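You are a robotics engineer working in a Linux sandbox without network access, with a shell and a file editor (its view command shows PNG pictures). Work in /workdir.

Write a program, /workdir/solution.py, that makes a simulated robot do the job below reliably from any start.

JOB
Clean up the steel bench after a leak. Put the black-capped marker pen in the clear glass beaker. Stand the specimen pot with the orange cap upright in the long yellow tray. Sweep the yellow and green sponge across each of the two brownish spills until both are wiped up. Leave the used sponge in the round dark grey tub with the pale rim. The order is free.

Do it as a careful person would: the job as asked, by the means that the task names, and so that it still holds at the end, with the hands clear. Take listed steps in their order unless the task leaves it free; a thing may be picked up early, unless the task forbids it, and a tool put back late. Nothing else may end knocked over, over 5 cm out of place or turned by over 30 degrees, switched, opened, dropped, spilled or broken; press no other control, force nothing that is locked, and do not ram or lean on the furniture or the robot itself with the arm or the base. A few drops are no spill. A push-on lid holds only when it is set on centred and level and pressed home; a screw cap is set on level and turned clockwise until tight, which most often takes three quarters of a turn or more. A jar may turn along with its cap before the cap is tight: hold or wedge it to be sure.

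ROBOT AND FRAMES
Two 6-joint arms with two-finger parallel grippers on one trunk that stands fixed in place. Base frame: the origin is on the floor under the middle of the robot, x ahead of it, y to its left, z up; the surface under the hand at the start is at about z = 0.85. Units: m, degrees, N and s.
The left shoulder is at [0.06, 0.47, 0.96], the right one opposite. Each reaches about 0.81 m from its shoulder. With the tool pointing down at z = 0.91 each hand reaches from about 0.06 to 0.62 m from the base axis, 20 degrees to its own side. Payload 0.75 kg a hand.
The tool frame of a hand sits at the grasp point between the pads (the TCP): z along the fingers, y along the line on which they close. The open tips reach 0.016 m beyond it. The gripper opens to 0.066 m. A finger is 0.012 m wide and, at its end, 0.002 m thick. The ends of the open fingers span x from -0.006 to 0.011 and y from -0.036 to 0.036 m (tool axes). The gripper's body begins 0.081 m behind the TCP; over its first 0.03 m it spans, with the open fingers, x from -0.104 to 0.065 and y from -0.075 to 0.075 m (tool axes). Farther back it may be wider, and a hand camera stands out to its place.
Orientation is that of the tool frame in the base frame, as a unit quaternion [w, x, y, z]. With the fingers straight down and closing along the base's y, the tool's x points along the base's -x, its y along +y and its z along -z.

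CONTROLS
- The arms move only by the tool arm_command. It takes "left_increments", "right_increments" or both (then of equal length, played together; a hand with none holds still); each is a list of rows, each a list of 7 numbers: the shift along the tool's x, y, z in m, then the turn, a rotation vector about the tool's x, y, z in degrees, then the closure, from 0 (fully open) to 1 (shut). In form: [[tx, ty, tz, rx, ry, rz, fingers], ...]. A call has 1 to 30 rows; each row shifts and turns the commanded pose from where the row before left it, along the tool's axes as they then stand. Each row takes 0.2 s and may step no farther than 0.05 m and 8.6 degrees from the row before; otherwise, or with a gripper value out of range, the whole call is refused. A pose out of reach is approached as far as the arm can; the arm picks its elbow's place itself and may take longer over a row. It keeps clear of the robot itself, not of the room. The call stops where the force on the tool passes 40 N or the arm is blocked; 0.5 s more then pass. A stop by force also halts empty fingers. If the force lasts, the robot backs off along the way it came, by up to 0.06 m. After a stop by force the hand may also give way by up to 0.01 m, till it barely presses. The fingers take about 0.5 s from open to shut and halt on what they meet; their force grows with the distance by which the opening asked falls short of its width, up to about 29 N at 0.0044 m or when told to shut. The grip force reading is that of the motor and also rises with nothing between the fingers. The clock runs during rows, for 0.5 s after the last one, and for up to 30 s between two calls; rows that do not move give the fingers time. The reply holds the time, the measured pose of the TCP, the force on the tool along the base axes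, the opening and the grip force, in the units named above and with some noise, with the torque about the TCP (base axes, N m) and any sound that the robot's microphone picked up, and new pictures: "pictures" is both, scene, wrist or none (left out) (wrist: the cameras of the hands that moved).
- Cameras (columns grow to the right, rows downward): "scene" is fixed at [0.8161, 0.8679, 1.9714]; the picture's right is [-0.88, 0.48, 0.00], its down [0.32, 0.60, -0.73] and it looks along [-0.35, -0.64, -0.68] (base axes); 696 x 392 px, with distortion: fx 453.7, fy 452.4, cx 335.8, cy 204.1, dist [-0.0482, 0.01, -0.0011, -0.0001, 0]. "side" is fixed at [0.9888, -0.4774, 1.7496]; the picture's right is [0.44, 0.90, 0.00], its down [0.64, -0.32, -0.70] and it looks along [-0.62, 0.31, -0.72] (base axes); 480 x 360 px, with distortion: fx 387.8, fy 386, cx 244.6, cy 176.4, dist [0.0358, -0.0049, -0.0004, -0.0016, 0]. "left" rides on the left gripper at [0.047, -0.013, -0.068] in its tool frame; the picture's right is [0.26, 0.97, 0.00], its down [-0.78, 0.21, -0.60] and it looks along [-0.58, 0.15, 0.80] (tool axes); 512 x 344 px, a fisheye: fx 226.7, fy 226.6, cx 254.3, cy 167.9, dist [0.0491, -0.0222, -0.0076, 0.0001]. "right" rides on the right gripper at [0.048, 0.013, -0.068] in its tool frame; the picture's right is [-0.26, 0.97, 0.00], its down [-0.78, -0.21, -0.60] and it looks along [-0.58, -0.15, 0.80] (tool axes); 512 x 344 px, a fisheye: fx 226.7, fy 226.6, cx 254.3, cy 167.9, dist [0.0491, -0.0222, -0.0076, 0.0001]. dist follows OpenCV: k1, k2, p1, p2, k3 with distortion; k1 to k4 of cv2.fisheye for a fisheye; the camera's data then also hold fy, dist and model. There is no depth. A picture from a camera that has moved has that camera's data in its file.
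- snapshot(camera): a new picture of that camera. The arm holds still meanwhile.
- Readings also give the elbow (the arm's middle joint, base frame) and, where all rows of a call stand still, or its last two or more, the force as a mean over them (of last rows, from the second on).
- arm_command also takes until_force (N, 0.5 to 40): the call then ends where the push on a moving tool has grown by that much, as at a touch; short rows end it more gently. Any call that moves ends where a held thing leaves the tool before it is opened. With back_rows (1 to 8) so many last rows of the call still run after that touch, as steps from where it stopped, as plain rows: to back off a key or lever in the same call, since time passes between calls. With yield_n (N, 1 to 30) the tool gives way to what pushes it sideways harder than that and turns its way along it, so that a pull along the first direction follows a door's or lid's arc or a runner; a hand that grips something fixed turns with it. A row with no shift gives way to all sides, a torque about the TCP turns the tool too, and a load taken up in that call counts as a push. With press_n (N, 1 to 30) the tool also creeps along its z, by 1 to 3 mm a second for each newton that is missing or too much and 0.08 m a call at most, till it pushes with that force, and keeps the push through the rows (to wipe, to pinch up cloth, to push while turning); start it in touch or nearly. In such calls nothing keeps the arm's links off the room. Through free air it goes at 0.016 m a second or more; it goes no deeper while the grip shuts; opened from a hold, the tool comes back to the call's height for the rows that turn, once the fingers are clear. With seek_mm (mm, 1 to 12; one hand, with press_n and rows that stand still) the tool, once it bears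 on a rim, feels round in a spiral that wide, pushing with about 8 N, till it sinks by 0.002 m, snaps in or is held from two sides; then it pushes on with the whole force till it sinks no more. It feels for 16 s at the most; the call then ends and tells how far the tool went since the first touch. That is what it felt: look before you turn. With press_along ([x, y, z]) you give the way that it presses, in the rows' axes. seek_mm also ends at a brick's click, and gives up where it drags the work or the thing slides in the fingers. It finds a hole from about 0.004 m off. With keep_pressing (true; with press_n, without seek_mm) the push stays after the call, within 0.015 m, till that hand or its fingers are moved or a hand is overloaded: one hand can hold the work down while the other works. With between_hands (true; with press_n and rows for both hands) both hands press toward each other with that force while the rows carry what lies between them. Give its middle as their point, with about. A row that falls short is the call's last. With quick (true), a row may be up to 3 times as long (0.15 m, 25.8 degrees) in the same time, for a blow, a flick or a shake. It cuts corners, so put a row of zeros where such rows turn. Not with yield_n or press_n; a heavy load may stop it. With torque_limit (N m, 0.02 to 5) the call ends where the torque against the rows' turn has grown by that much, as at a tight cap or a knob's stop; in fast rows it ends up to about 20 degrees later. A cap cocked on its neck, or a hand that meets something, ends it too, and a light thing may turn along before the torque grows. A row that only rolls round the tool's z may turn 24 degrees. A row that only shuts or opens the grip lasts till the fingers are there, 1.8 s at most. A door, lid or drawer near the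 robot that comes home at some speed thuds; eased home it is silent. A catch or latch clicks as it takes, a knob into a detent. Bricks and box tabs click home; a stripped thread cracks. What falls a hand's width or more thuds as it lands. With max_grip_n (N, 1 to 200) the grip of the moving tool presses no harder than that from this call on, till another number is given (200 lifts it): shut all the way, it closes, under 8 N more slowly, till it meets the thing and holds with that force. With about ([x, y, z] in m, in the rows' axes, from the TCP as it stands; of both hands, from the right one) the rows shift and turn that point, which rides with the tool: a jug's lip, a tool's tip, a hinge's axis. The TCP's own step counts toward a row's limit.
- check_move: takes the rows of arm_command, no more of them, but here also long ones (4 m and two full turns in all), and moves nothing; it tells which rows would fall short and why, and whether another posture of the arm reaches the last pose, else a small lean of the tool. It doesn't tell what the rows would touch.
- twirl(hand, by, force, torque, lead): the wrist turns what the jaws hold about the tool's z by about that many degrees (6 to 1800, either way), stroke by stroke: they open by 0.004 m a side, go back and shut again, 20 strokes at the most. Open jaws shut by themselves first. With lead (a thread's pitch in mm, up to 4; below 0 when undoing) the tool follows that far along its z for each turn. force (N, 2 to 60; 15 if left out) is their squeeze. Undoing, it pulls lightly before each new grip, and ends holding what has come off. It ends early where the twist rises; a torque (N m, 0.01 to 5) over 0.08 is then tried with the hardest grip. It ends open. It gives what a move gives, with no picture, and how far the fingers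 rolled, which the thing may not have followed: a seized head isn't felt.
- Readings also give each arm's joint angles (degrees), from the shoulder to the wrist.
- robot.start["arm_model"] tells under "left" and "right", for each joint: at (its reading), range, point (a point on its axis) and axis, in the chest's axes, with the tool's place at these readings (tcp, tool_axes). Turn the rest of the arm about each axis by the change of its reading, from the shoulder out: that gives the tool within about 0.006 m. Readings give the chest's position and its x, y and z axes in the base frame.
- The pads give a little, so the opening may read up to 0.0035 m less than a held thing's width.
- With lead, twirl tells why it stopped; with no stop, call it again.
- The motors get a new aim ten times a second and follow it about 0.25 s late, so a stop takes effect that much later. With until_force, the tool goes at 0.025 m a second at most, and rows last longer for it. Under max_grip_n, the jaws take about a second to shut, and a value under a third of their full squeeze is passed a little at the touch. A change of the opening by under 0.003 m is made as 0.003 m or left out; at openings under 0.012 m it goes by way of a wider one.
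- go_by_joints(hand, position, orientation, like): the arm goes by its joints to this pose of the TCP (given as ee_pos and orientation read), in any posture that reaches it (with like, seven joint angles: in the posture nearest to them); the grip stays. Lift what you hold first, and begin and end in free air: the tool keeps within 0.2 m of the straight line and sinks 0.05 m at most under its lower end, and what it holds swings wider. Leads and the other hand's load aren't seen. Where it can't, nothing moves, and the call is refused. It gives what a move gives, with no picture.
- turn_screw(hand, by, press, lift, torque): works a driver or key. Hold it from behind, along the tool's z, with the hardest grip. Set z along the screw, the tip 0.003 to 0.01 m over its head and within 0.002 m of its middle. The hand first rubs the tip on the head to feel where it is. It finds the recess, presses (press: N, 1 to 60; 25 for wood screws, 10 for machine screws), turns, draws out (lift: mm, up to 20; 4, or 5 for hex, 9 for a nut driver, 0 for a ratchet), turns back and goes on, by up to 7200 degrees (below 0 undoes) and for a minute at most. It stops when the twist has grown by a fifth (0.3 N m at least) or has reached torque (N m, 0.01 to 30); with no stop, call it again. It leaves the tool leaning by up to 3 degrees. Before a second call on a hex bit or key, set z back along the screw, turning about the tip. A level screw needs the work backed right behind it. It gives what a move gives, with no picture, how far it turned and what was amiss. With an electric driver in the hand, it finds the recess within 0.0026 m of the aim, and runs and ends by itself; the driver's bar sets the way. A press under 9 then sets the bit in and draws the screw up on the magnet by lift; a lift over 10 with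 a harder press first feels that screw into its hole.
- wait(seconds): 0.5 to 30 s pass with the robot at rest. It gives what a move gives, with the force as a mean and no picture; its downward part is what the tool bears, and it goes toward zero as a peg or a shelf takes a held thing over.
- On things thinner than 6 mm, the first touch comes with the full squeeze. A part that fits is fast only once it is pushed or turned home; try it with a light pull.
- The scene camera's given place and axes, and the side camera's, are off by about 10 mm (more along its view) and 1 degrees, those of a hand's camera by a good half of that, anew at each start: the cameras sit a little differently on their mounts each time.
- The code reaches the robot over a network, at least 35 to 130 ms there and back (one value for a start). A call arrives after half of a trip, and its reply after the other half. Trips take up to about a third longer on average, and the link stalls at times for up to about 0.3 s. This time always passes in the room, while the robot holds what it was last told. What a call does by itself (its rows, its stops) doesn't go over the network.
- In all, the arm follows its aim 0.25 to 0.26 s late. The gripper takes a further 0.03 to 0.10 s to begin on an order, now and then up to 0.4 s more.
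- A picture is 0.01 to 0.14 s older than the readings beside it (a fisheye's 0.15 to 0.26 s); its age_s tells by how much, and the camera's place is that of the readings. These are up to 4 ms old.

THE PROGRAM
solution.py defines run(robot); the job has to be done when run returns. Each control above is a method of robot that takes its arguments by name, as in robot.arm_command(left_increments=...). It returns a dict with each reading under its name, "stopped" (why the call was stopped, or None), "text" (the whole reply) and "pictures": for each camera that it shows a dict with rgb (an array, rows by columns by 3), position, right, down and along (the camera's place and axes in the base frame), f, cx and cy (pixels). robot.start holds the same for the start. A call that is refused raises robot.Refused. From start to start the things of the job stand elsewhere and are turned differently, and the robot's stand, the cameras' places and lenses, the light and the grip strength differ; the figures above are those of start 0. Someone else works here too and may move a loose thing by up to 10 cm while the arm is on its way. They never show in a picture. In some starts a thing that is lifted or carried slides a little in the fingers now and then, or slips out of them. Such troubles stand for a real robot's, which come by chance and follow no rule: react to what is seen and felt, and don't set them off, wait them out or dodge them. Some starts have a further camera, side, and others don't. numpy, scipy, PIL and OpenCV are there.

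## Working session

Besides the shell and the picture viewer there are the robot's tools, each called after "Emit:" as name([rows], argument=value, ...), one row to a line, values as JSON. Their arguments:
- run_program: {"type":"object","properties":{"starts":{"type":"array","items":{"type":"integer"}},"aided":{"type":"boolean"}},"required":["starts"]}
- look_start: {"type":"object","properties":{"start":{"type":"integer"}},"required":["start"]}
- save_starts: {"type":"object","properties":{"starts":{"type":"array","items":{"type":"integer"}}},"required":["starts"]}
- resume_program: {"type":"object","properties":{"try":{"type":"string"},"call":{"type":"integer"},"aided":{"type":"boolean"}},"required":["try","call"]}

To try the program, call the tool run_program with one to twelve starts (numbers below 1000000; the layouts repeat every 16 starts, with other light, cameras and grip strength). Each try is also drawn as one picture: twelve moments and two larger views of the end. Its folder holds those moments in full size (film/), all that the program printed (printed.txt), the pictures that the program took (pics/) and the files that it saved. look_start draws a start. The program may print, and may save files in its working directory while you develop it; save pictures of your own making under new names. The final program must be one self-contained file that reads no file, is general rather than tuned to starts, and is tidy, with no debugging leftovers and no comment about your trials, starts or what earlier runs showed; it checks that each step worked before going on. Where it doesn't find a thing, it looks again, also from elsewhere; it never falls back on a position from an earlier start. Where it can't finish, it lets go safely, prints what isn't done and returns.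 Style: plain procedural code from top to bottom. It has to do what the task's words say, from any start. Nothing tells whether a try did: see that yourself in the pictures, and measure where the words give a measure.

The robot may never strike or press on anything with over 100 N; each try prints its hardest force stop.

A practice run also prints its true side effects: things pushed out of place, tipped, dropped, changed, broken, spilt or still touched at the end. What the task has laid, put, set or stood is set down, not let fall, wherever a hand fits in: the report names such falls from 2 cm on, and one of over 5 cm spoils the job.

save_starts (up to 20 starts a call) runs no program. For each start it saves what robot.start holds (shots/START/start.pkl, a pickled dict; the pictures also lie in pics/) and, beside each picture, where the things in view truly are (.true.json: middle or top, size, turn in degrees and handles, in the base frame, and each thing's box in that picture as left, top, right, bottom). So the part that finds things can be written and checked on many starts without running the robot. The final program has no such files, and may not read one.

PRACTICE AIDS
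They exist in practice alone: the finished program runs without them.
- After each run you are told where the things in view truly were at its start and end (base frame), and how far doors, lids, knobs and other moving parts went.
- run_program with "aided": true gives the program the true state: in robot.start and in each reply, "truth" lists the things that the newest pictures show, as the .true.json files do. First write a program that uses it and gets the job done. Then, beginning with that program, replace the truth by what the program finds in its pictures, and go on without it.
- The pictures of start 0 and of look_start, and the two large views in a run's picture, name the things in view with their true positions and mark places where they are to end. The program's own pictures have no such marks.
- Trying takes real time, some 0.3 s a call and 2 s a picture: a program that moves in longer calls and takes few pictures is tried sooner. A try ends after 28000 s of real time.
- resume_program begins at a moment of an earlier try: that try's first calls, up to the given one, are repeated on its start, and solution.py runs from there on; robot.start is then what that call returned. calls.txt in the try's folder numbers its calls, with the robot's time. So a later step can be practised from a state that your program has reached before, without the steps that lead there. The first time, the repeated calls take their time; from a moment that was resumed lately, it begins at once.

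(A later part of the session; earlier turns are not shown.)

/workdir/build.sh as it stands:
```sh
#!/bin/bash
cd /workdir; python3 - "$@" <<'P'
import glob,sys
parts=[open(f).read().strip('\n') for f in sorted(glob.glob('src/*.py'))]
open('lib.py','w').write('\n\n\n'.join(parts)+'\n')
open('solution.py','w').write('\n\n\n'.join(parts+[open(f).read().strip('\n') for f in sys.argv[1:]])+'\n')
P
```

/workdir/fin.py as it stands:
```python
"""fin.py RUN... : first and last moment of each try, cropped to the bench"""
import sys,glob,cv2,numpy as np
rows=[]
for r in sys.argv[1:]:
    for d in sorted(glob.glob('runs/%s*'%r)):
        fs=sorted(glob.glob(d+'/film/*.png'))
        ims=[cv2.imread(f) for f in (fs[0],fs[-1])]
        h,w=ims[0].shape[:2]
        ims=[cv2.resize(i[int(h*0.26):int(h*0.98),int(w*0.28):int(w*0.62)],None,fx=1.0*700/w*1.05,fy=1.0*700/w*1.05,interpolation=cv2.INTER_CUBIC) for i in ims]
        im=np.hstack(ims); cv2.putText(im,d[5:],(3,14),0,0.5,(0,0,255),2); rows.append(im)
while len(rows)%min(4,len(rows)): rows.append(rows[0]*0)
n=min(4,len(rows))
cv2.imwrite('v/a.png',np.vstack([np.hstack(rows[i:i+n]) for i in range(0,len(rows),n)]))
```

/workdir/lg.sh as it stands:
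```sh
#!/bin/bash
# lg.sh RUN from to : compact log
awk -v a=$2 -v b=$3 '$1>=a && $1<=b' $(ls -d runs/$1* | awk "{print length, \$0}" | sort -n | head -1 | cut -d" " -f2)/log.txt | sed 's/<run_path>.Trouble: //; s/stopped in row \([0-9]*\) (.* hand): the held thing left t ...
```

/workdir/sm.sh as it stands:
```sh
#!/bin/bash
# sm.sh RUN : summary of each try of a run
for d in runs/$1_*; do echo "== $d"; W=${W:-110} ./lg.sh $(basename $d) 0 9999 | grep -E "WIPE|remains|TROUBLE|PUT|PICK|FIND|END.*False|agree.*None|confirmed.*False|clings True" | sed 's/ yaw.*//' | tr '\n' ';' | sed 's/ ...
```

Emit:
run_program(starts=[83,84,85,86,87,88])

```text
start 83: the program ran to its end; ended at 529 s after 385 calls; force stops 0; side effects: none; picture: runs/043_start83/film.png
truly, at the start (base frame, m): marker pen middle [0.431, 0.082, 0.859], turned 92.0 degrees; lab beaker middle [0.374, 0.286, 0.897], turned -47.0 degrees; specimen pot middle [0.255, -0.08, 0.884], turned 90.0 degrees; drip tray top [0.329, 0.488, 0.854], turned 95.0 degrees; sponge middle [0.327, 0.156, 0.866]; waste tub middle [0.325, -0.476, 0.92], turned 172.0 degrees; wire loop middle [0.531, -0.422, 0.96], turned 90.0 degrees; wire loop middle [0.531, -0.378, 0.96], turned 90.0 degrees; pot cap middle [0.255, -0.08, 0.915], turned 90.0 degrees; incubator switch middle [0.6, -0.65, 1.111], turned to 0.0 degrees (shut 0.0, open 90.0); tube cap middle [0.517, 0.202, 0.948], turned -99.0 degrees; tube cap middle [0.517, 0.238, 0.948], turned -110.0 degrees; loop stand middle [0.525, -0.4, 0.872], turned -90.0 degrees; tube cap middle [0.553, 0.166, 0.948], turned -66.0 degrees; sample tube middle [0.517, 0.202, 0.903], turned -99.0 degrees; tube cap middle [0.553, 0.238, 0.948], turned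 -77.0 degrees
truly, at the end (base frame, m): marker pen middle [0.371, 0.27, 0.92], turned 65.0 degrees; lab beaker middle [0.374, 0.286, 0.897], turned -47.0 degrees; specimen pot middle [0.329, 0.493, 0.888], turned -31.0 degrees; drip tray top [0.329, 0.488, 0.854], turned 95.0 degrees; sponge middle [0.321, -0.482, 0.87]; waste tub middle [0.325, -0.476, 0.92], turned 172.0 degrees; pot cap middle [0.329, 0.493, 0.919], turned -31.0 degrees; yellow drip tray middle [0.329, 0.487, 0.871], turned 95.0 degrees; wire loop middle [0.531, -0.422, 0.96], turned 90.0 degrees; wire loop middle [0.531, -0.378, 0.96], turned 90.0 degrees; incubator switch middle [0.6, -0.65, 1.111], turned to 0.0 degrees (shut 0.0, open 90.0); loop stand middle [0.525, -0.4, 0.872], turned -90.0 degrees; white tube rack middle [0.535, 0.41, 0.875], turned -90.0 degrees; tube cap middle [0.553, 0.274, 0.948], turned -88.0 degrees; tube cap middle [0.517, 0.238, 0.948], turned -110.0 degrees; pot cap middle [0.52, 0.68, 0.915], turned -85.0 degrees
truly, parts that move: incubator switch turns from 0 (shut) to 90 (open) degrees: 0 at the start, 0 to 0 on the way, 0 at the end; turntable disc turns from 0 (shut) to 360 (open) degrees: 0 at the start, 0 to 0 on the way, 0 at the end; steriliser switch turns from 0 (shut) to 90 (open) degrees: 0 at the start, 0 to 0 on the way, 0 at the end; incubator door turns from 0 (shut) to 110 (open) degrees: 0 at the start, 0 to 0 on the way, 0 at the end

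start 84: the program ran to its end; ended at 547 s after 449 calls; force stops 0; side effects: none; picture: runs/043_start84/film.png
truly, at the start (base frame, m): marker pen middle [0.574, 0.113, 0.859], turned -39.0 degrees; lab beaker middle [0.555, 0.262, 0.897], turned 62.0 degrees; specimen pot middle [0.405, -0.13, 0.884], turned 90.0 degrees; drip tray top [0.455, 0.293, 0.854], turned 87.0 degrees; sponge middle [0.425, 0.084, 0.866]; waste tub middle [0.488, -0.411, 0.92], turned 79.0 degrees; pot cap middle [0.405, -0.13, 0.915], turned 90.0 degrees; yellow drip tray middle [0.455, 0.292, 0.871], turned 87.0 degrees
truly, at the end (base frame, m): marker pen middle [0.565, 0.249, 0.921], turned 111.0 degrees; lab beaker middle [0.557, 0.261, 0.897], turned 62.0 degrees; specimen pot middle [0.455, 0.287, 0.888], turned 98.0 degrees; drip tray top [0.455, 0.293, 0.854], turned 87.0 degrees; sponge middle [0.477, -0.404, 0.87]; waste tub middle [0.489, -0.407, 0.92], turned 81.0 degrees; pot cap middle [0.455, 0.287, 0.919], turned 98.0 degrees; yellow drip tray middle [0.455, 0.291, 0.871], turned 87.0 degrees; wire loop middle [0.681, -0.472, 0.96], turned 90.0 degrees; wire loop middle [0.681, -0.428, 0.96], turned 90.0 degrees; pot cap middle [0.67, 0.63, 0.915], turned -85.0 degrees; loop stand middle [0.675, -0.45, 0.872], turned -90.0 degrees
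truly, parts that move: turntable disc turns from 0 (shut) to 360 (open) degrees: 0 at the start, 0 to 0 on the way, 0 at the end; top bench unit drawer slides from 0 (shut) to 475 (open) mm: 0 at the start, 0 to 0 on the way, 0 at the end; second bench unit drawer slides from 0 (shut) to 475 (open) mm: 0 at the start, 0 to 0 on the way, 0 at the end; steriliser switch turns from 0 (shut) to 90 (open) degrees: 0 at the start, 0 to 0 on the way, 0 at the end; block heater switch turns from 0 (shut) to 90 (open) degrees: 0 at the start, 0 to 0 on the way, 0 at the end; incubator switch turns from 0 (shut) to 90 (open) degrees: 0 at the start, 0 to 0 on the way, 0 at the end

start 85: the program ran to its end; ended at 454 s after 343 calls; force stops 0; side effects: none; picture: runs/043_start85/film.png
truly, at the start (base frame, m): marker pen middle [0.442, 0.175, 0.859], turned 114.0 degrees; lab beaker middle [0.42, 0.335, 0.897], turned -84.0 degrees; specimen pot middle [0.255, -0.08, 0.884], turned 90.0 degrees; drip tray top [0.297, 0.407, 0.854], turned 95.0 degrees; sponge middle [0.304, 0.155, 0.866]; waste tub middle [0.335, -0.471, 0.92], turned -58.0 degrees; wire loop middle [0.531, -0.422, 0.96], turned 90.0 degrees; tube cap middle [0.517, 0.202, 0.948], turned -99.0 degrees; tube cap middle [0.517, 0.238, 0.948], turned -110.0 degrees; wire loop middle [0.531, -0.378, 0.96], turned 90.0 degrees; tube cap middle [0.553, 0.238, 0.948], turned -77.0 degrees; tube cap middle [0.553, 0.166, 0.948], turned -66.0 degrees; incubator switch middle [0.6, -0.65, 1.111], turned to 0.0 degrees (shut 0.0, open 90.0); tube cap middle [0.553, 0.274, 0.948], turned -88.0 degrees; sample tube middle [0.517, 0.202, 0.903], turned -99.0 degrees; sample tube middle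 [0.517, 0.238, 0.903], turned -110.0 degrees
truly, at the end (base frame, m): marker pen middle [0.423, 0.345, 0.921], turned -117.0 degrees; lab beaker middle [0.421, 0.334, 0.897], turned -84.0 degrees; specimen pot middle [0.298, 0.405, 0.888], turned 74.0 degrees; drip tray top [0.297, 0.407, 0.854], turned 95.0 degrees; sponge middle [0.327, -0.474, 0.87]; waste tub middle [0.335, -0.471, 0.92], turned -58.0 degrees; pot cap middle [0.298, 0.405, 0.919], turned 74.0 degrees; yellow drip tray middle [0.297, 0.405, 0.871], turned 95.0 degrees; wire loop middle [0.531, -0.422, 0.96], turned 90.0 degrees; wire loop middle [0.531, -0.378, 0.96], turned 90.0 degrees; incubator switch middle [0.6, -0.65, 1.111], turned to 0.0 degrees (shut 0.0, open 90.0); loop stand middle [0.525, -0.4, 0.872], turned -90.0 degrees; white tube rack middle [0.535, 0.41, 0.875], turned -90.0 degrees; tube cap middle [0.517, 0.238, 0.948], turned -110.0 degrees; tube cap middle [0.553, 0.274, 0.948], turned -88.0 degrees; pot cap middle [0.52, 0.68, 0.915], turned -85.0 degrees
truly, parts that move: incubator switch turns from 0 (shut) to 90 (open) degrees: 0 at the start, 0 to 0 on the way, 0 at the end; turntable disc turns from 0 (shut) to 360 (open) degrees: 0 at the start, 0 to 0 on the way, 0 at the end; steriliser switch turns from 0 (shut) to 90 (open) degrees: 0 at the start, 0 to 0 on the way, 0 at the end; incubator door turns from 0 (shut) to 110 (open) degrees: 0 at the start, 0 to 0 on the way, 0 at the end

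start 86: the program ran to its end; ended at 443 s after 350 calls; force stops 0; side effects: none; picture: runs/043_start86/film.png
truly, at the start (base frame, m): marker pen middle [0.419, 0.162, 0.859], turned -92.0 degrees; lab beaker middle [0.373, 0.305, 0.897], turned 41.0 degrees; specimen pot middle [0.255, -0.08, 0.884], turned 90.0 degrees; drip tray top [0.299, 0.473, 0.854], turned 144.0 degrees; sponge middle [0.292, 0.135, 0.866]; waste tub middle [0.324, -0.398, 0.92], turned -98.0 degrees; wire loop middle [0.531, -0.422, 0.96], turned 90.0 degrees; tube cap middle [0.517, 0.202, 0.948], turned -99.0 degrees; tube cap middle [0.517, 0.238, 0.948], turned -110.0 degrees; wire loop middle [0.531, -0.378, 0.96], turned 90.0 degrees; tube cap middle [0.553, 0.238, 0.948], turned -77.0 degrees; tube cap middle [0.553, 0.166, 0.948], turned -66.0 degrees; incubator switch middle [0.6, -0.65, 1.111], turned to 0.0 degrees (shut 0.0, open 90.0); tube cap middle [0.553, 0.274, 0.948], turned -88.0 degrees; sample tube middle [0.517, 0.202, 0.903], turned -99.0 degrees; sample tube middle [0.517, 0.238, 0.903], turned -110.0 degrees
truly, at the end (base frame, m): marker pen middle [0.385, 0.313, 0.92], turned 41.0 degrees; lab beaker middle [0.373, 0.305, 0.897], turned 41.0 degrees; specimen pot middle [0.302, 0.467, 0.888], turned -92.0 degrees; drip tray top [0.299, 0.473, 0.854], turned 144.0 degrees; sponge middle [0.32, -0.394, 0.87]; waste tub middle [0.324, -0.398, 0.92], turned -98.0 degrees; pot cap middle [0.302, 0.467, 0.919], turned -92.0 degrees; yellow drip tray middle [0.3, 0.472, 0.871], turned 144.0 degrees; wire loop middle [0.531, -0.422, 0.96], turned 90.0 degrees; wire loop middle [0.531, -0.378, 0.96], turned 90.0 degrees; incubator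 switch middle [0.6, -0.65, 1.111], turned to 0.0 degrees (shut 0.0, open 90.0); white tube rack middle [0.535, 0.41, 0.875], turned -90.0 degrees; loop stand middle [0.525, -0.4, 0.872], turned -90.0 degrees; tube cap middle [0.553, 0.274, 0.948], turned -88.0 degrees; tube cap middle [0.517, 0.238, 0.948], turned -110.0 degrees; pot cap middle [0.52, 0.68, 0.915], turned -85.0 degrees
truly, parts that move: incubator switch turns from 0 (shut) to 90 (open) degrees: 0 at the start, 0 to 0 on the way, 0 at the end; turntable disc turns from 0 (shut) to 360 (open) degrees: 0 at the start, 0 to 0 on the way, 0 at the end; incubator door turns from 0 (shut) to 110 (open) degrees: 0 at the start, 0 to 0 on the way, 0 at the end; steriliser switch turns from 0 (shut) to 90 (open) degrees: 0 at the start, 0 to 0 on the way, 0 at the end

start 87: the program ran to its end; ended at 554 s after 446 calls; force stops 0; side effects: none; picture: runs/043_start87/film.png
truly, at the start (base frame, m): marker pen middle [0.511, 0.071, 0.859], turned -70.0 degrees; lab beaker middle [0.518, 0.272, 0.897], turned -121.0 degrees; specimen pot middle [0.355, -0.18, 0.884], turned 90.0 degrees; drip tray top [0.362, 0.316, 0.854], turned 68.0 degrees; sponge middle [0.396, 0.077, 0.866]; waste tub middle [0.43, -0.472, 0.92], turned 83.0 degrees; pot cap middle [0.355, -0.18, 0.915], turned 90.0 degrees; yellow drip tray middle [0.361, 0.315, 0.871], turned 68.0 degrees; pot cap middle [0.62, 0.58, 0.915], turned -85.0 degrees; specimen pot middle [0.62, 0.58, 0.884], turned -85.0 degrees
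truly, at the end (base frame, m): marker pen middle [0.531, 0.274, 0.92], turned -151.0 degrees; lab beaker middle [0.518, 0.272, 0.897], turned -121.0 degrees; specimen pot middle [0.359, 0.308, 0.888], turned 105.0 degrees; drip tray top [0.362, 0.316, 0.854], turned 68.0 degrees; sponge middle [0.426, -0.478, 0.87]; waste tub middle [0.431, -0.474, 0.92], turned 84.0 degrees; pot cap middle [0.359, 0.308, 0.919], turned 105.0 degrees; yellow drip tray middle [0.362, 0.315, 0.871], turned 68.0 degrees; wire loop middle [0.631, -0.478, 0.96], turned 90.0 degrees; wire loop middle [0.631, -0.522, 0.96], turned 90.0 degrees; pot cap middle [0.62, 0.58, 0.915], turned -85.0 degrees; specimen pot middle [0.62, 0.58, 0.884], turned -85.0 degrees; loop stand middle [0.625, -0.5, 0.872], turned -90.0 degrees; blue cloth middle [0.443, 0.762, 0.851], its own corners [[0.572, 0.643, 0.851], [0.564, 0.882, 0.852], [0.322, 0.876, 0.851], [0.33, 0.637, 0.851]], 100% lying open; turntable disc middle [0.64, -0.34, 0.877], turned to 0.0 degrees (shut 0.0, open 360.0); white tube rack middle [0.635, 0.31, 0.875], turned -90.0 degrees
truly, parts that move: turntable disc turns from 0 (shut) to 360 (open) degrees: 0 at the start, 0 to 0 on the way, 0 at the end; outfeed button slides from 0 (shut) to 3 (open) mm: -0 at the start, -0 to -0 on the way, -0 at the end; top bench unit drawer slides from 0 (shut) to 475 (open) mm: 0 at the start, 0 to 0 on the way, 0 at the end; steriliser switch turns from 0 (shut) to 90 (open) degrees: 0 at the start, 0 to 0 on the way, 0 at the end; incubator switch turns from 0 (shut) to 90 (open) degrees: 0 at the start, 0 to 0 on the way, 0 at the end
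Trouble: the pen slipped out of the fingers

start 88: the program ran to its end; ended at 497 s after 372 calls; force stops 0; side effects: none; picture: runs/043_start88/film.png
truly, at the start (base frame, m): marker pen middle [0.459, 0.075, 0.859], turned -7.0 degrees; lab beaker middle [0.433, 0.225, 0.897], turned 132.0 degrees; specimen pot middle [0.305, -0.13, 0.884], turned 90.0 degrees; drip tray top [0.388, 0.418, 0.854], turned -112.0 degrees; sponge middle [0.303, 0.194, 0.866]; waste tub middle [0.385, -0.485, 0.92], turned -107.0 degrees; pot cap middle [0.305, -0.13, 0.915], turned 90.0 degrees; wire loop middle [0.581, -0.472, 0.96], turned 90.0 degrees; wire loop middle [0.581, -0.428, 0.96], turned 90.0 degrees; tube cap middle [0.567, 0.152, 0.948], turned -99.0 degrees; tube cap middle [0.567, 0.188, 0.948], turned -110.0 degrees; loop stand middle [0.575, -0.45, 0.872], turned -90.0 degrees; tube cap middle [0.603, 0.116, 0.948], turned -66.0 degrees; sample tube middle [0.567, 0.152, 0.903], turned -99.0 degrees; tube cap middle [0.603, 0.188, 0.948], turned -77.0 degrees; sample tube middle [0.567, 0.188, 0.903], turned -110.0 degrees
truly, at the end (base frame, m): marker pen middle [0.422, 0.216, 0.92], turned 52.0 degrees; lab beaker middle [0.433, 0.225, 0.897], turned 132.0 degrees; specimen pot middle [0.389, 0.415, 0.888], turned -97.0 degrees; drip tray top [0.388, 0.418, 0.854], turned -112.0 degrees; sponge middle [0.38, -0.481, 0.87]; waste tub middle [0.385, -0.485, 0.92], turned -107.0 degrees; pot cap middle [0.389, 0.415, 0.919], turned -97.0 degrees; yellow drip tray middle [0.389, 0.42, 0.871], turned -112.0 degrees; wire loop middle [0.581, -0.472, 0.96], turned 90.0 degrees; wire loop middle [0.581, -0.428, 0.96],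 turned 90.0 degrees; loop stand middle [0.575, -0.45, 0.872], turned -90.0 degrees; pot cap middle [0.57, 0.63, 0.915], turned -85.0 degrees; specimen pot middle [0.57, 0.63, 0.884], turned -85.0 degrees; white tube rack middle [0.585, 0.36, 0.875], turned -90.0 degrees; incubator switch middle [0.65, -0.7, 1.111], turned to 0.0 degrees (shut 0.0, open 90.0); turntable disc middle [0.59, -0.29, 0.877], turned to 0.0 degrees (shut 0.0, open 360.0)
truly, parts that move: incubator switch turns from 0 (shut) to 90 (open) degrees: 0 at the start, 0 to 0 on the way, 0 at the end; turntable disc turns from 0 (shut) to 360 (open) degrees: 0 at the start, 0 to 0 on the way, 0 at the end; top bench unit drawer slides from 0 (shut) to 475 (open) mm: 0 at the start, 0 to 0 on the way, 0 at the end; steriliser switch turns from 0 (shut) to 90 (open) degrees: 0 at the start, 0 to 0 on the way, 0 at the end; block heater switch turns from 0 (shut) to 90 (open) degrees: 0 at the start, 0 to 0 on the way, 0 at the end; incubator door turns from 0 (shut) to 110 (open) degrees: 0 at the start, 0 to 0 on the way, 0 at the end
```

```bash
cd /workdir && ./sm.sh 043 && python3 fin.py 043
```

```text
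== runs/043_start83
 36.8 PICK left pot [0.256,-0.081,0.914];124.0 PICK left sponge [0.325,0.158,0.882];160.4 WIPE left [0.345,0.000] 4720 (p24);211.8 remains 0 (p27);211.8 PUT left 40 [0.276,-0,0.882];233.0 PICK right sponge [0.276,-0.001,0.882];266.1 WIPE right [0.375,-0.168] 5180 (p35);334.5 remains 0 (p39);369.0 PICK left pen [0.432,0.078,0.859];408.7 PUT left 1 [0.366,0.09,0.859];423.6 PICK left pen [0.365,0.088,0.859];
 528.5 END park_hands True cpu 0 real 1296
== runs/043_start84
 32.8 PICK left pot [0.392,-0.130,0.914];112.2 PICK left pen [0.559,0.100,0.859];153.6 PUT left 1 [0.532,0.48,0.859];170.7 PICK left pen [0.535,0.477,0.859];232.8 PICK left sponge [0.428,0.082,0.882];265.1 PUT left 1 [0.412,0.03,0.882];278.4 PICK right sponge [0.412,0.029,0.882];312.0 WIPE right [0.482,-0.055] 4716 (p45);373.1 remains 0 (p50);373.1 WIPE right [0.510,-0.213] 5252;502.0 remains 0 (p55);
 546.9 END park_hands True cpu 0 real 1543
== runs/043_start85
 34.9 PICK left pot [0.264,-0.081,0.914];114.6 PICK left pen [0.447,0.177,0.859];196.7 PICK left sponge [0.306,0.148,0.882];225.5 WIPE left [0.360,0.000] 4980 (p31);276.1 remains 0 (p33);276.1 PUT left 40 [0.284,-0,0.882];291.7 PICK right sponge [0.283,0.000,0.882];325.7 WIPE right [0.386,-0.167] 5276 (p41);393.2 remains 0 (p44);
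 454.4 END park_hands True cpu 0 real 1137
== runs/043_start86
 34.2 PICK left pot [0.245,-0.078,0.914];116.2 PICK left pen [0.405,0.153,0.859];192.5 PICK left sponge [0.287,0.149,0.882];227.6 PUT left 1 [0.265,-0.03,0.882];245.6 PICK right sponge [0.266,-0.031,0.882];279.8 WIPE right [0.339,-0.011] 3724 (p41);325.6 remains 0 (p43);325.6 WIPE right [0.368,-0.169] 4992;404.5 remains 0 (p45);
 443.2 END park_hands True cpu 0 real 1151
== runs/043_start87
 33.0 PICK right pot [0.353,-0.185,0.914];70.3 PUT right 1 [0.373,-0.15,0.914];84.6 PICK left pot [0.373,-0.150,0.914];157.2 PICK left pen [0.512,0.062,0.859];186.4 TROUBLE the pen slipped out of the fingers [1 stops];190.5 FIND pen;199.8 PICK left pen [0.509,0.076,0.859];273.8 PICK right sponge [0.396,0.066,0.882];314.6 WIPE right [0.447,-0.106] 4008 (p43) [2 stops];371.6 remains 0 (p48);371.6 WIPE right [0.475,-0.272] 5176;510.5 remains 0 (p53);
 553.6 END park_hands True cpu 0 real 1732
== runs/043_start88
 36.2 PICK left pot [0.310,-0.129,0.914];126.3 PICK left sponge [0.301,0.196,0.882];163.3 PUT left 1 [0.321,0.03,0.882];178.2 PICK right sponge [0.321,0.027,0.882];218.3 WIPE right [0.408,-0.050] 4640 (p33);282.8 remains 0 (p38);282.8 WIPE right [0.436,-0.216] 5016;383.4 remains 0 (p43);416.2 PICK left pen [0.458,0.076,0.859];
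 497.4 END park_hands True cpu 0 real 1438
```

View /workdir/v/a.png

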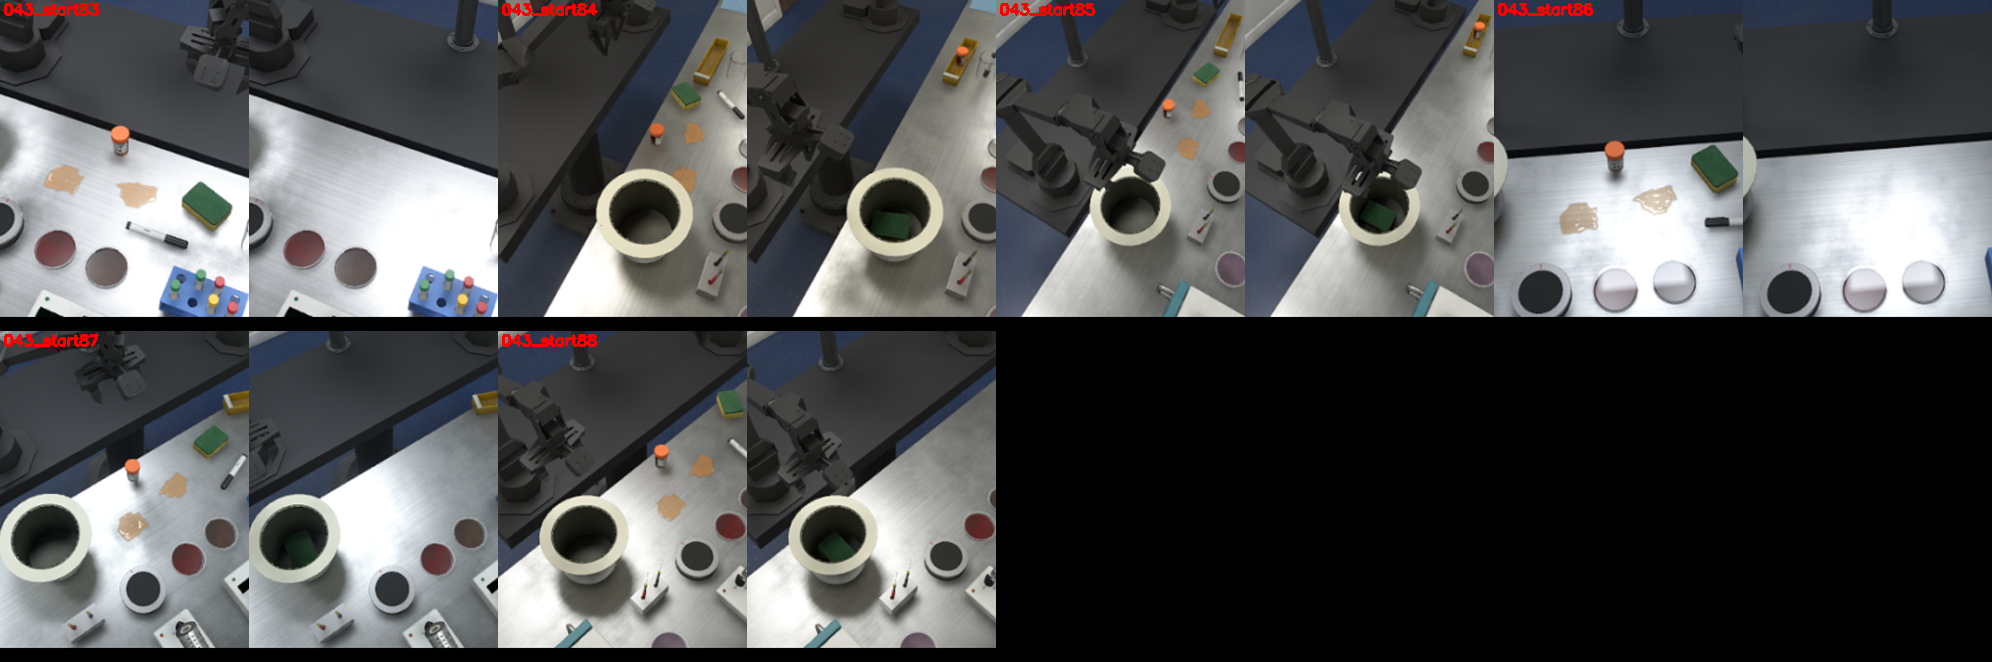

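```bash
cd /workdir && ./build.sh && python3 - <<'E'
import ast,re
s=open('solution.py').read(); t=ast.parse(s)
print('lines',s.count('\n'),'max len',max(map(len,s.splitlines())))
defs=[n.name for n in t.body if isinstance(n,(ast.FunctionDef,ast.ClassDef))]+[x.id for n in t.body if isinstance(n,ast.Assign) for tg in n.targets for x in ast.walk(tg) if isinstance(x,ast.Name)]
used={n.id for n in ast.walk(t) if isinstance(n,ast.Name) and isinstance(n.ctx,ast.Load)}
print('unused',[d for d in defs if d not in used],'dups',[d for d in set(defs) if defs.count(d)>1])
for f in ast.walk(t):
    if isinstance(f,ast.FunctionDef):
        st={n.id for n in ast.walk(f) if isinstance(n,ast.Name) and isinstance(n.ctx,ast.Store)}|{a.arg for a in f.args.args}
        ld={n.id for n in ast.walk(f) if isinstance(n,ast.Name) and isinstance(n.ctx,ast.Load)}
        if st-ld-{'_'}: print(f.name,st-ld-{'_'})
print(re.findall(r'(?i)\b(trial|debug|pickle|open\(|truth|start \d+|run \d+)',s))
E
diff final_candidate_1.py solution.py; cp solution.py final_candidate_2.py; md5sum solution.py
```

```text
lines 1879 max len 120
unused ['run'] dups ['GRIP']
[]
220c220
<     """Sink toward a pose in short steps. Tells whether something bore the hand on the way."""
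---
>     """Sink toward a pose in short steps. Tells whether something bore the hand: it then trails or is pushed up."""
225c225
<         if tcp(hand)[0][2] - goal[2] > trail:
---
>         if tcp(hand)[0][2] - goal[2] > trail or rig['reply'][hand + '_contact_force'][2] > 15:
688a689,698
> def fits_nearby(pic, name, fits, fit_at):
>     """Close up, a thing may show too far from its last place for one fit. If none is good, begin others round it."""
>     if any(f['support'] > 0.7 and f['in_view'] > 0.25 for f in fits):
>         return []
>     shifts = np.vstack([ring(0.013, count=6), ring(0.026, count=12)])
>     tried = [fit_at(centre + shift, yaw) for centre, yaw in last_place(name) if doubt(pic, centre) < 0.035
>              for shift in shifts]
>     return [f for f in tried if f and f['support'] > 0.8]
> 
> 
756a767
>     """The barrel is light, and the cap is dark or, where that is out of view, the plug."""
758,760c769,771
<     cap, barrel = (mean_inside(pic, light, fit, grid(np.linspace(a, b, 8), [-0.005, 0.0, 0.005], [0.004]))
<                    for a, b in ((0.03, 0.06), (-0.05, 0.005)))
<     return barrel > 110 and cap < 0.65 * barrel
---
>     cap, barrel, plug = (mean_inside(pic, light, fit, grid(np.linspace(a, b, 8), [-0.005, 0.0, 0.005], [0.004]))
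>                          for a, b in ((0.03, 0.06), (-0.05, 0.005), (-0.067, -0.063)))
>     return barrel > 110 and (plug if np.isnan(cap) else cap) < 0.65 * barrel
777c788,794
<     dark = colour_score(pic, 'dark')
---
>     dark, spans = colour_score(pic, 'dark'), (14, 9, 6, 3, 2) if pic['hand'] else (4, 3, 2)
> 
>     def fit_at(middle, yaw, barrel=False):
>         fit = fit_resting(pic, 'pen', dark, lambda eye: pen_outline(eye, barrel), middle, yaw,
>                           reaches=spans, contrast=0.18)
>         return fit if looks_like_pen(pic, fit) else None
> 
783,791c800,803
<     seeds = seeds[:4] + last_place('pen')
<     spans = (14, 9, 6, 3, 2) if pic['hand'] else (4, 3, 2)
<     fits = []
<     for outline in (pen_outline, lambda eye: pen_outline(eye, barrel=True)):
<         if not fits or max(f['support'] for f in fits) < 0.7:
<             tried = [fit_resting(pic, 'pen', dark, outline, *seed, reaches=spans, contrast=0.18) for seed in seeds]
<             fits += [f for f in tried if looks_like_pen(pic, f)]
<         seeds = last_place('pen')
<     return fits
---
>     fits = [f for f in (fit_at(*seed) for seed in seeds[:4] + last_place('pen')) if f]
>     if not any(f['support'] > 0.7 and f['in_view'] > 0.35 for f in fits):
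>         fits += [f for f in (fit_at(*seed, barrel=True) for seed in last_place('pen')) if f]
>     return fits + fits_nearby(pic, 'pen', fits, fit_at)
796a809,814
> 
>     def fit_at(middle, yaw):
>         fit = fit_resting(pic, 'beaker', line, outline_of(BEAKER_RIM), middle, yaw, reaches=(7, 4, 2), line=True)
>         beside = mean_inside(pic, line, fit, np.vstack([ring(0.028), ring(0.041)]))
>         return fit if beside < 0.35 * mean_inside(pic, line, fit, BEAKER_RIM) else None
> 
800,803c818,819
<     fits = [fit_resting(pic, 'beaker', line, outline_of(BEAKER_RIM), middle, 0, reaches=(7, 4, 2), line=True)
<             for middle, _ in seeds]
<     return [f for f in fits if mean_inside(pic, line, f, np.vstack([ring(0.028), ring(0.041)]))
<             < 0.35 * mean_inside(pic, line, f, BEAKER_RIM)]
---
>     fits = [f for f in (fit_at(*seed) for seed in seeds) if f]
>     return fits + fits_nearby(pic, 'beaker', fits, fit_at)
870c886
<             enough = {'tray': 0.18, 'tub': 0.12}.get(name, 0.3)
---
>             enough = {'tray': 0.18, 'tub': 0.12, 'beaker': 0.25, 'pen': 0.25}.get(name, 0.3)
907c923
<     for name in [n for n in THINGS if n not in (target, 'rack') and n in world and not world[n].get('away')]:
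---
>     for name in [n for n in THINGS if n != target and n in world and not world[n].get('away')]:
911c927,929
<         if fit and (fit['doubt'] < old['doubt'] if fit['expected'] else apart(fit, old) > 2.5 * fit['doubt']):
---
>         if not fit or (name == 'rack' and not (fit['expected'] and fit['support'] > 0.75 and fit['doubt'] < 0.03)):
>             continue     # the rack stays put, so only a good view from close by can place it better
>         if fit['doubt'] < old['doubt'] if fit['expected'] else apart(fit, old) > 2.5 * fit['doubt']:
1191c1209
< def grasps(form, askew):
---
> def grasps(form, tight):
1194c1212
<     In a tight place the pen may be taken askew; the shutting fingers then turn it.
---
>     In a tight place the pen may be taken by either end, and askew; the shutting fingers then turn it.
1201a1220
>         shifts = {-0.05: 0, -0.02: 0, 0.02: 0, **({0.05: 2, -0.058: 3} if tight else {})}
1203,1205c1222,1224
<                  'cost': abs(lean - 25) / 15 + t / 180 + abs(skew) / 6}
<                 for t in (0, 180) for lean in (-15, 0, 10, 20, 30, 37) for shift in (-0.05, -0.02, 0.02)
<                 for skew in ((0, -17, 17, -33, 33) if askew else (0,))]
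---
>                  'cost': abs(lean - 25) / 15 + t / 180 + abs(skew) / 6 + shifts[shift]}
>                 for t in (0, 180) for lean in (-15, 0, 10, 20, 30, 37) for shift in shifts
>                 for skew in ((0, -17, 17, -33, 33) if tight else (0,))]
1390c1409
< def possible_grasps(hand, name, thing, askew=False):
---
> def possible_grasps(hand, name, thing, tight=False):
1393c1412
<     for grasp in grasps(thing['form'], askew):
---
>     for grasp in grasps(thing['form'], tight):
c142011c598cf35d51c5841fac578b45  solution.py
```

Emit:
run_program(starts=[89,90,91,92,93,94])

```text
start 89: the program ran to its end; ended at 452 s after 353 calls; force stops 0; side effects: none; picture: runs/044_start89/film.png
truly, at the start (base frame, m): marker pen middle [0.402, 0.242, 0.859], turned 96.0 degrees; lab beaker middle [0.414, 0.422, 0.897], turned 140.0 degrees; specimen pot middle [0.255, -0.03, 0.884], turned 90.0 degrees; drip tray top [0.256, 0.481, 0.854], turned -99.0 degrees; sponge middle [0.307, 0.22, 0.866]; waste tub middle [0.328, -0.425, 0.92], turned 117.0 degrees; wire loop middle [0.531, -0.372, 0.96], turned 90.0 degrees; incubator switch middle [0.6, -0.6, 1.111], turned to 0.0 degrees (shut 0.0, open 90.0); tube cap middle [0.517, 0.252, 0.948], turned -99.0 degrees; tube cap middle [0.517, 0.288, 0.948], turned -110.0 degrees; wire loop middle [0.531, -0.328, 0.96], turned 90.0 degrees; tube cap middle [0.553, 0.216, 0.948], turned -66.0 degrees; pot cap middle [0.255, -0.03, 0.915], turned 90.0 degrees; tube cap middle [0.553, 0.288, 0.948], turned -77.0 degrees; sample tube middle [0.517, 0.252, 0.903], turned -99.0 degrees; incubator door middle [0.542, -0.696, 0.981], turned to 0.0 degrees (shut 0.0, open 110.0)
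truly, at the end (base frame, m): marker pen middle [0.418, 0.408, 0.921], turned -68.0 degrees; lab beaker middle [0.414, 0.422, 0.897], turned 140.0 degrees; specimen pot middle [0.249, 0.46, 0.888], turned 54.0 degrees; drip tray top [0.256, 0.481, 0.854], turned -99.0 degrees; sponge middle [0.318, -0.427, 0.87]; waste tub middle [0.328, -0.425, 0.92], turned 117.0 degrees; pot cap middle [0.249, 0.46, 0.919], turned 54.0 degrees; yellow drip tray middle [0.256, 0.482, 0.871], turned -99.0 degrees; wire loop middle [0.531, -0.372, 0.96], turned 90.0 degrees; incubator switch middle [0.6, -0.6, 1.111], turned to 0.0 degrees (shut 0.0, open 90.0); wire loop middle [0.531, -0.328, 0.96], turned 90.0 degrees; tube cap middle [0.517, 0.288, 0.948], turned -110.0 degrees; tube cap middle [0.553, 0.324, 0.948], turned -88.0 degrees; white tube rack middle [0.535, 0.46, 0.875], turned -90.0 degrees; tube cap middle [0.517, 0.252, 0.948], turned -99.0 degrees; tube cap middle [0.553, 0.288, 0.948], turned -77.0 degrees
truly, parts that move: incubator switch turns from 0 (shut) to 90 (open) degrees: 0 at the start, 0 to 0 on the way, 0 at the end; incubator door turns from 0 (shut) to 110 (open) degrees: 0 at the start, 0 to 0 on the way, 0 at the end; turntable disc turns from 0 (shut) to 360 (open) degrees: 0 at the start, 0 to 0 on the way, 0 at the end; steriliser switch turns from 0 (shut) to 90 (open) degrees: 0 at the start, 0 to 0 on the way, 0 at the end

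start 90: the program ran to its end; ended at 463 s after 369 calls; force stops 0; side effects: none; picture: runs/044_start90/film.png
truly, at the start (base frame, m): marker pen middle [0.458, 0.051, 0.859], turned -179.0 degrees; lab beaker middle [0.286, 0.232, 0.897], turned -60.0 degrees; specimen pot middle [0.255, -0.13, 0.884], turned 90.0 degrees; drip tray top [0.31, 0.363, 0.854], turned 16.0 degrees; sponge middle [0.31, 0.125, 0.866]; waste tub middle [0.333, -0.574, 0.92], turned 56.0 degrees; pot cap middle [0.255, -0.13, 0.915], turned 90.0 degrees; yellow drip tray middle [0.308, 0.363, 0.871], turned 16.0 degrees; pot cap middle [0.52, 0.63, 0.915], turned -85.0 degrees; white tube rack middle [0.535, 0.36, 0.875], turned -90.0 degrees; specimen pot middle [0.52, 0.63, 0.884], turned -85.0 degrees; tube cap middle [0.553, 0.224, 0.948], turned -88.0 degrees; tube cap middle [0.517, 0.188, 0.948], turned -110.0 degrees; petri dish lid middle [0.54, -0.15, 0.861], turned -90.0 degrees; blood agar dish middle [0.54, -0.15, 0.857], turned -90.0 degrees; petri dish lid middle [0.535, -0.035, 0.861], turned -65.0 degrees
truly, at the end (base frame, m): marker pen middle [0.302, 0.229, 0.92], turned 7.0 degrees; lab beaker middle [0.286, 0.232, 0.897], turned -60.0 degrees; specimen pot middle [0.323, 0.365, 0.888], turned 41.0 degrees; drip tray top [0.31, 0.363, 0.854], turned 16.0 degrees; sponge middle [0.335, -0.577, 0.87]; waste tub middle [0.333, -0.574, 0.92], turned 56.0 degrees; pot cap middle [0.323, 0.365, 0.919], turned 41.0 degrees; wire loop middle [0.532, -0.472, 0.96], turned 90.0 degrees; wire loop middle [0.532, -0.428, 0.96], turned 90.0 degrees; yellow drip tray middle [0.308, 0.363, 0.871], turned 16.0 degrees; loop stand middle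 [0.525, -0.45, 0.872], turned -90.0 degrees; pot cap middle [0.52, 0.63, 0.915], turned -85.0 degrees; white tube rack middle [0.535, 0.36, 0.875], turned -90.0 degrees; specimen pot middle [0.52, 0.63, 0.884], turned -85.0 degrees; incubator switch middle [0.6, -0.7, 1.111], turned to 0.0 degrees (shut 0.0, open 90.0); turntable disc middle [0.54, -0.29, 0.877], turned to 0.0 degrees (shut 0.0, open 360.0)
truly, parts that move: turntable disc turns from 0 (shut) to 360 (open) degrees: 0 at the start, 0 to 0 on the way, 0 at the end; incubator switch turns from 0 (shut) to 90 (open) degrees: 0 at the start, 0 to 0 on the way, 0 at the end; block heater switch turns from 0 (shut) to 90 (open) degrees: 0 at the start, 0 to 0 on the way, 0 at the end; steriliser switch turns from 0 (shut) to 90 (open) degrees: 0 at the start, 0 to 0 on the way, 0 at the end; incubator door turns from 0 (shut) to 110 (open) degrees: 0 at the start, 0 to 0 on the way, 0 at the end

start 91: the program ran to its end; ended at 435 s after 338 calls; force stops 0; side effects: none; picture: runs/044_start91/film.png
truly, at the start (base frame, m): marker pen middle [0.38, 0.13, 0.859], turned -88.0 degrees; lab beaker middle [0.384, 0.421, 0.897], turned -174.0 degrees; specimen pot middle [0.255, -0.08, 0.884], turned 90.0 degrees; drip tray top [0.286, 0.41, 0.854], turned 88.0 degrees; sponge middle [0.242, 0.053, 0.866]; waste tub middle [0.336, -0.535, 0.92], turned 47.0 degrees; wire loop middle [0.531, -0.422, 0.96], turned 90.0 degrees; wire loop middle [0.531, -0.378, 0.96], turned 90.0 degrees; pot cap middle [0.255, -0.08, 0.915], turned 90.0 degrees; incubator switch middle [0.6, -0.65, 1.111], turned to 0.0 degrees (shut 0.0, open 90.0); tube cap middle [0.517, 0.202,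 0.948], turned -99.0 degrees; tube cap middle [0.517, 0.238, 0.948], turned -110.0 degrees; loop stand middle [0.525, -0.4, 0.872], turned -90.0 degrees; tube cap middle [0.553, 0.166, 0.948], turned -66.0 degrees; sample tube middle [0.517, 0.202, 0.903], turned -99.0 degrees; tube cap middle [0.553, 0.238, 0.948], turned -77.0 degrees
truly, at the end (base frame, m): marker pen middle [0.385, 0.406, 0.921], turned 88.0 degrees; lab beaker middle [0.385, 0.421, 0.897], turned -174.0 degrees; specimen pot middle [0.289, 0.396, 0.888], turned -116.0 degrees; drip tray top [0.286, 0.41, 0.854], turned 88.0 degrees; sponge middle [0.335, -0.53, 0.87]; waste tub middle [0.338, -0.533, 0.92], turned 48.0 degrees; pot cap middle [0.289, 0.396, 0.919], turned -116.0 degrees; yellow drip tray middle [0.286, 0.408, 0.871], turned 88.0 degrees; wire loop middle [0.531, -0.422, 0.96], turned 90.0 degrees; wire loop middle [0.531, -0.378, 0.96], turned 90.0 degrees; incubator switch middle [0.6, -0.65, 1.111], turned to 0.0 degrees (shut 0.0, open 90.0); white tube rack middle [0.535, 0.41, 0.875], turned -90.0 degrees; loop stand middle [0.525, -0.4, 0.872], turned -90.0 degrees; tube cap middle [0.553, 0.274, 0.948], turned -88.0 degrees; tube cap middle [0.517, 0.238, 0.948], turned -110.0 degrees; pot cap middle [0.52, 0.68, 0.915], turned -85.0 degrees
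truly, parts that move: incubator switch turns from 0 (shut) to 90 (open) degrees: 0 at the start, 0 to 0 on the way, 0 at the end; turntable disc turns from 0 (shut) to 360 (open) degrees: 0 at the start, 0 to 0 on the way, 0 at the end; steriliser switch turns from 0 (shut) to 90 (open) degrees: 0 at the start, 0 to 0 on the way, 0 at the end; incubator door turns from 0 (shut) to 110 (open) degrees: 0 at the start, 0 to 0 on the way, 0 at the end

start 92: the program ran to its end; ended at 483 s after 394 calls; force stops 0; side effects: none; picture: runs/044_start92/film.png
truly, at the start (base frame, m): marker pen middle [0.394, 0.204, 0.859], turned 90.0 degrees; lab beaker middle [0.475, 0.27, 0.897], turned 55.0 degrees; specimen pot middle [0.305, -0.03, 0.884], turned 90.0 degrees; drip tray top [0.353, 0.534, 0.854], turned -74.0 degrees; sponge middle [0.314, 0.276, 0.866]; waste tub middle [0.383, -0.422, 0.92], turned 24.0 degrees; tube cap middle [0.567, 0.288, 0.948], turned -110.0 degrees; tube cap middle [0.567, 0.252, 0.948], turned -99.0 degrees; wire loop middle [0.581, -0.372, 0.96], turned 90.0 degrees; tube cap middle [0.603, 0.288, 0.948], turned -77.0 degrees; tube cap middle [0.603, 0.324, 0.948], turned -88.0 degrees; tube cap middle [0.603, 0.216, 0.948], turned -66.0 degrees; incubator switch middle [0.65, -0.6, 1.111], turned to 0.0 degrees (shut 0.0, open 90.0); sample tube middle [0.567, 0.288, 0.903], turned -110.0 degrees; sample tube middle [0.567, 0.252, 0.903], turned -99.0 degrees; wire loop middle [0.581, -0.328, 0.96], turned 90.0 degrees
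truly, at the end (base frame, m): marker pen middle [0.469, 0.255, 0.921], turned 95.0 degrees; lab beaker middle [0.477, 0.269, 0.897], turned 55.0 degrees; specimen pot middle [0.354, 0.54, 0.888], turned -33.0 degrees; drip tray top [0.353, 0.534, 0.854], turned -74.0 degrees; sponge middle [0.38, -0.421, 0.87]; waste tub middle [0.383, -0.422, 0.92], turned 24.0 degrees; pot cap middle [0.354, 0.54, 0.919], turned -33.0 degrees; yellow drip tray middle [0.353, 0.535, 0.871], turned -74.0 degrees; wire loop middle [0.581, -0.372, 0.96], turned 90.0 degrees; incubator switch middle [0.65, -0.6, 1.111], turned to 0.0 degrees (shut 0.0, open 90.0); wire loop middle [0.581, -0.328, 0.96], turned 90.0 degrees; tube cap middle [0.567, 0.288, 0.948], turned -110.0 degrees; tube cap middle [0.603, 0.324, 0.948], turned -88.0 degrees; white tube rack middle [0.585, 0.46, 0.875], turned -90.0 degrees; tube cap middle [0.567, 0.252, 0.948], turned -99.0 degrees; incubator door middle [0.592, -0.696, 0.981], turned to 0.0 degrees (shut 0.0, open 110.0)
truly, parts that move: incubator switch turns from 0 (shut) to 90 (open) degrees: 0 at the start, 0 to 0 on the way, 0 at the end; turntable disc turns from 0 (shut) to 360 (open) degrees: 0 at the start, 0 to 0 on the way, 0 at the end; incubator door turns from 0 (shut) to 110 (open) degrees: 0 at the start, 0 to 0 on the way, 0 at the end; steriliser switch turns from 0 (shut) to 90 (open) degrees: 0 at the start, 0 to 0 on the way, 0 at the end

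start 93: the program ran to its end; ended at 430 s after 322 calls; force stops 0; side effects: none; picture: runs/044_start93/film.png
truly, at the start (base frame, m): marker pen middle [0.523, 0.294, 0.859], turned 35.0 degrees; lab beaker middle [0.51, 0.425, 0.897], turned -166.0 degrees; specimen pot middle [0.355, 0.02, 0.884], turned 90.0 degrees; drip tray top [0.405, 0.492, 0.854], turned -94.0 degrees; sponge middle [0.363, 0.286, 0.866]; waste tub middle [0.408, -0.331, 0.92], turned 75.0 degrees; pot cap middle [0.355, 0.02, 0.915], turned 90.0 degrees; incubator switch middle [0.7, -0.55, 1.111], turned to 0.0 degrees (shut 0.0, open 90.0); tube cap middle [0.617, 0.302, 0.948], turned -99.0 degrees; wire loop middle [0.631, -0.322, 0.96], turned 90.0 degrees; tube cap middle [0.617, 0.338, 0.948], turned -110.0 degrees; incubator door middle [0.642, -0.646, 0.981], turned to 0.0 degrees (shut 0.0, open 110.0); wire loop middle [0.631, -0.278, 0.96], turned 90.0 degrees; tube cap middle [0.653, 0.266, 0.948], turned -66.0 degrees; yellow drip tray middle [0.405, 0.493, 0.871], turned -94.0 degrees; sample tube middle [0.617, 0.302, 0.903], turned -99.0 degrees
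truly, at the end (base frame, m): marker pen middle [0.512, 0.412, 0.92], turned 84.0 degrees; lab beaker middle [0.511, 0.425, 0.897], turned -166.0 degrees; specimen pot middle [0.407, 0.485, 0.888], turned 126.0 degrees; drip tray top [0.405, 0.492, 0.854], turned -94.0 degrees; sponge middle [0.403, -0.327, 0.87]; waste tub middle [0.408, -0.331, 0.92], turned 75.0 degrees; pot cap middle [0.407, 0.485, 0.919], turned 126.0 degrees; yellow drip tray middle [0.405, 0.493, 0.871], turned -94.0 degrees; tube cap middle [0.617, 0.338, 0.948], turned -110.0 degrees; incubator switch middle [0.7, -0.55, 1.111], turned to 0.0 degrees (shut 0.0, open 90.0); tube cap middle [0.617, 0.302, 0.948], turned -99.0 degrees; tube cap middle [0.653, 0.374, 0.948], turned -88.0 degrees; wire loop middle [0.631, -0.322, 0.96], turned 90.0 degrees; incubator door middle [0.642, -0.646, 0.981], turned to 0.0 degrees (shut 0.0, open 110.0); sample tube middle [0.617, 0.338, 0.903], turned -110.0 degrees; tube cap middle [0.653, 0.338, 0.948], turned -77.0 degrees
truly, parts that move: incubator switch turns from 0 (shut) to 90 (open) degrees: 0 at the start, 0 to 0 on the way, 0 at the end; incubator door turns from 0 (shut) to 110 (open) degrees: 0 at the start, 0 to 0 on the way, 0 at the end; turntable disc turns from 0 (shut) to 360 (open) degrees: 0 at the start, 0 to 0 on the way, 0 at the end; steriliser switch turns from 0 (shut) to 90 (open) degrees: 0 at the start, 0 to 0 on the way, 0 at the end

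start 94: the program ran to its end; ended at 440 s after 325 calls; force stops 0; side effects: none; picture: runs/044_start94/film.png
truly, at the start (base frame, m): marker pen middle [0.413, 0.129, 0.859], turned -68.0 degrees; lab beaker middle [0.431, 0.424, 0.897], turned 66.0 degrees; specimen pot middle [0.255, -0.08, 0.884], turned 90.0 degrees; drip tray top [0.282, 0.395, 0.854], turned 76.0 degrees; sponge middle [0.266, 0.125, 0.866]; waste tub middle [0.331, -0.529, 0.92], turned 133.0 degrees; wire loop middle [0.531, -0.422, 0.96], turned 90.0 degrees; wire loop middle [0.531, -0.378, 0.96], turned 90.0 degrees; pot cap middle [0.255, -0.08, 0.915], turned 90.0 degrees; tube cap middle [0.517, 0.202, 0.948], turned -99.0 degrees; incubator switch middle [0.6, -0.65, 1.111], turned to 0.0 degrees (shut 0.0, open 90.0); tube cap middle [0.517, 0.238, 0.948], turned -110.0 degrees; tube cap middle [0.553, 0.166, 0.948], turned -66.0 degrees; loop stand middle [0.525, -0.4, 0.872], turned -90.0 degrees; sample tube middle [0.517, 0.202, 0.903], turned -99.0 degrees; tube cap middle [0.553, 0.238, 0.948], turned -77.0 degrees
truly, at the end (base frame, m): marker pen middle [0.436, 0.41, 0.92], turned 86.0 degrees; lab beaker middle [0.432, 0.423, 0.897], turned 66.0 degrees; specimen pot middle [0.285, 0.398, 0.888], turned -78.0 degrees; drip tray top [0.282, 0.395, 0.854], turned 76.0 degrees; sponge middle [0.325, -0.522, 0.87]; waste tub middle [0.331, -0.528, 0.92], turned 133.0 degrees; pot cap middle [0.285, 0.398, 0.919], turned -78.0 degrees; yellow drip tray middle [0.282, 0.394, 0.871], turned 76.0 degrees; wire loop middle [0.531, -0.422, 0.96], turned 90.0 degrees; wire loop middle [0.531, -0.378, 0.96], turned 90.0 degrees; incubator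 switch middle [0.6, -0.65, 1.111], turned to 0.0 degrees (shut 0.0, open 90.0); white tube rack middle [0.535, 0.41, 0.875], turned -90.0 degrees; loop stand middle [0.525, -0.4, 0.872], turned -90.0 degrees; tube cap middle [0.553, 0.274, 0.948], turned -88.0 degrees; tube cap middle [0.517, 0.238, 0.948], turned -110.0 degrees; pot cap middle [0.52, 0.68, 0.915], turned -85.0 degrees
truly, parts that move: incubator switch turns from 0 (shut) to 90 (open) degrees: 0 at the start, 0 to 0 on the way, 0 at the end; turntable disc turns from 0 (shut) to 360 (open) degrees: 0 at the start, 0 to 0 on the way, 0 at the end; steriliser switch turns from 0 (shut) to 90 (open) degrees: 0 at the start, 0 to 0 on the way, 0 at the end; incubator door turns from 0 (shut) to 110 (open) degrees: 0 at the start, 0 to 0 on the way, 0 at the end
```

```bash
cd /workdir && python3 fin.py 044 && cp v/a.png v/fin044.png
```

```text
(no output)
```

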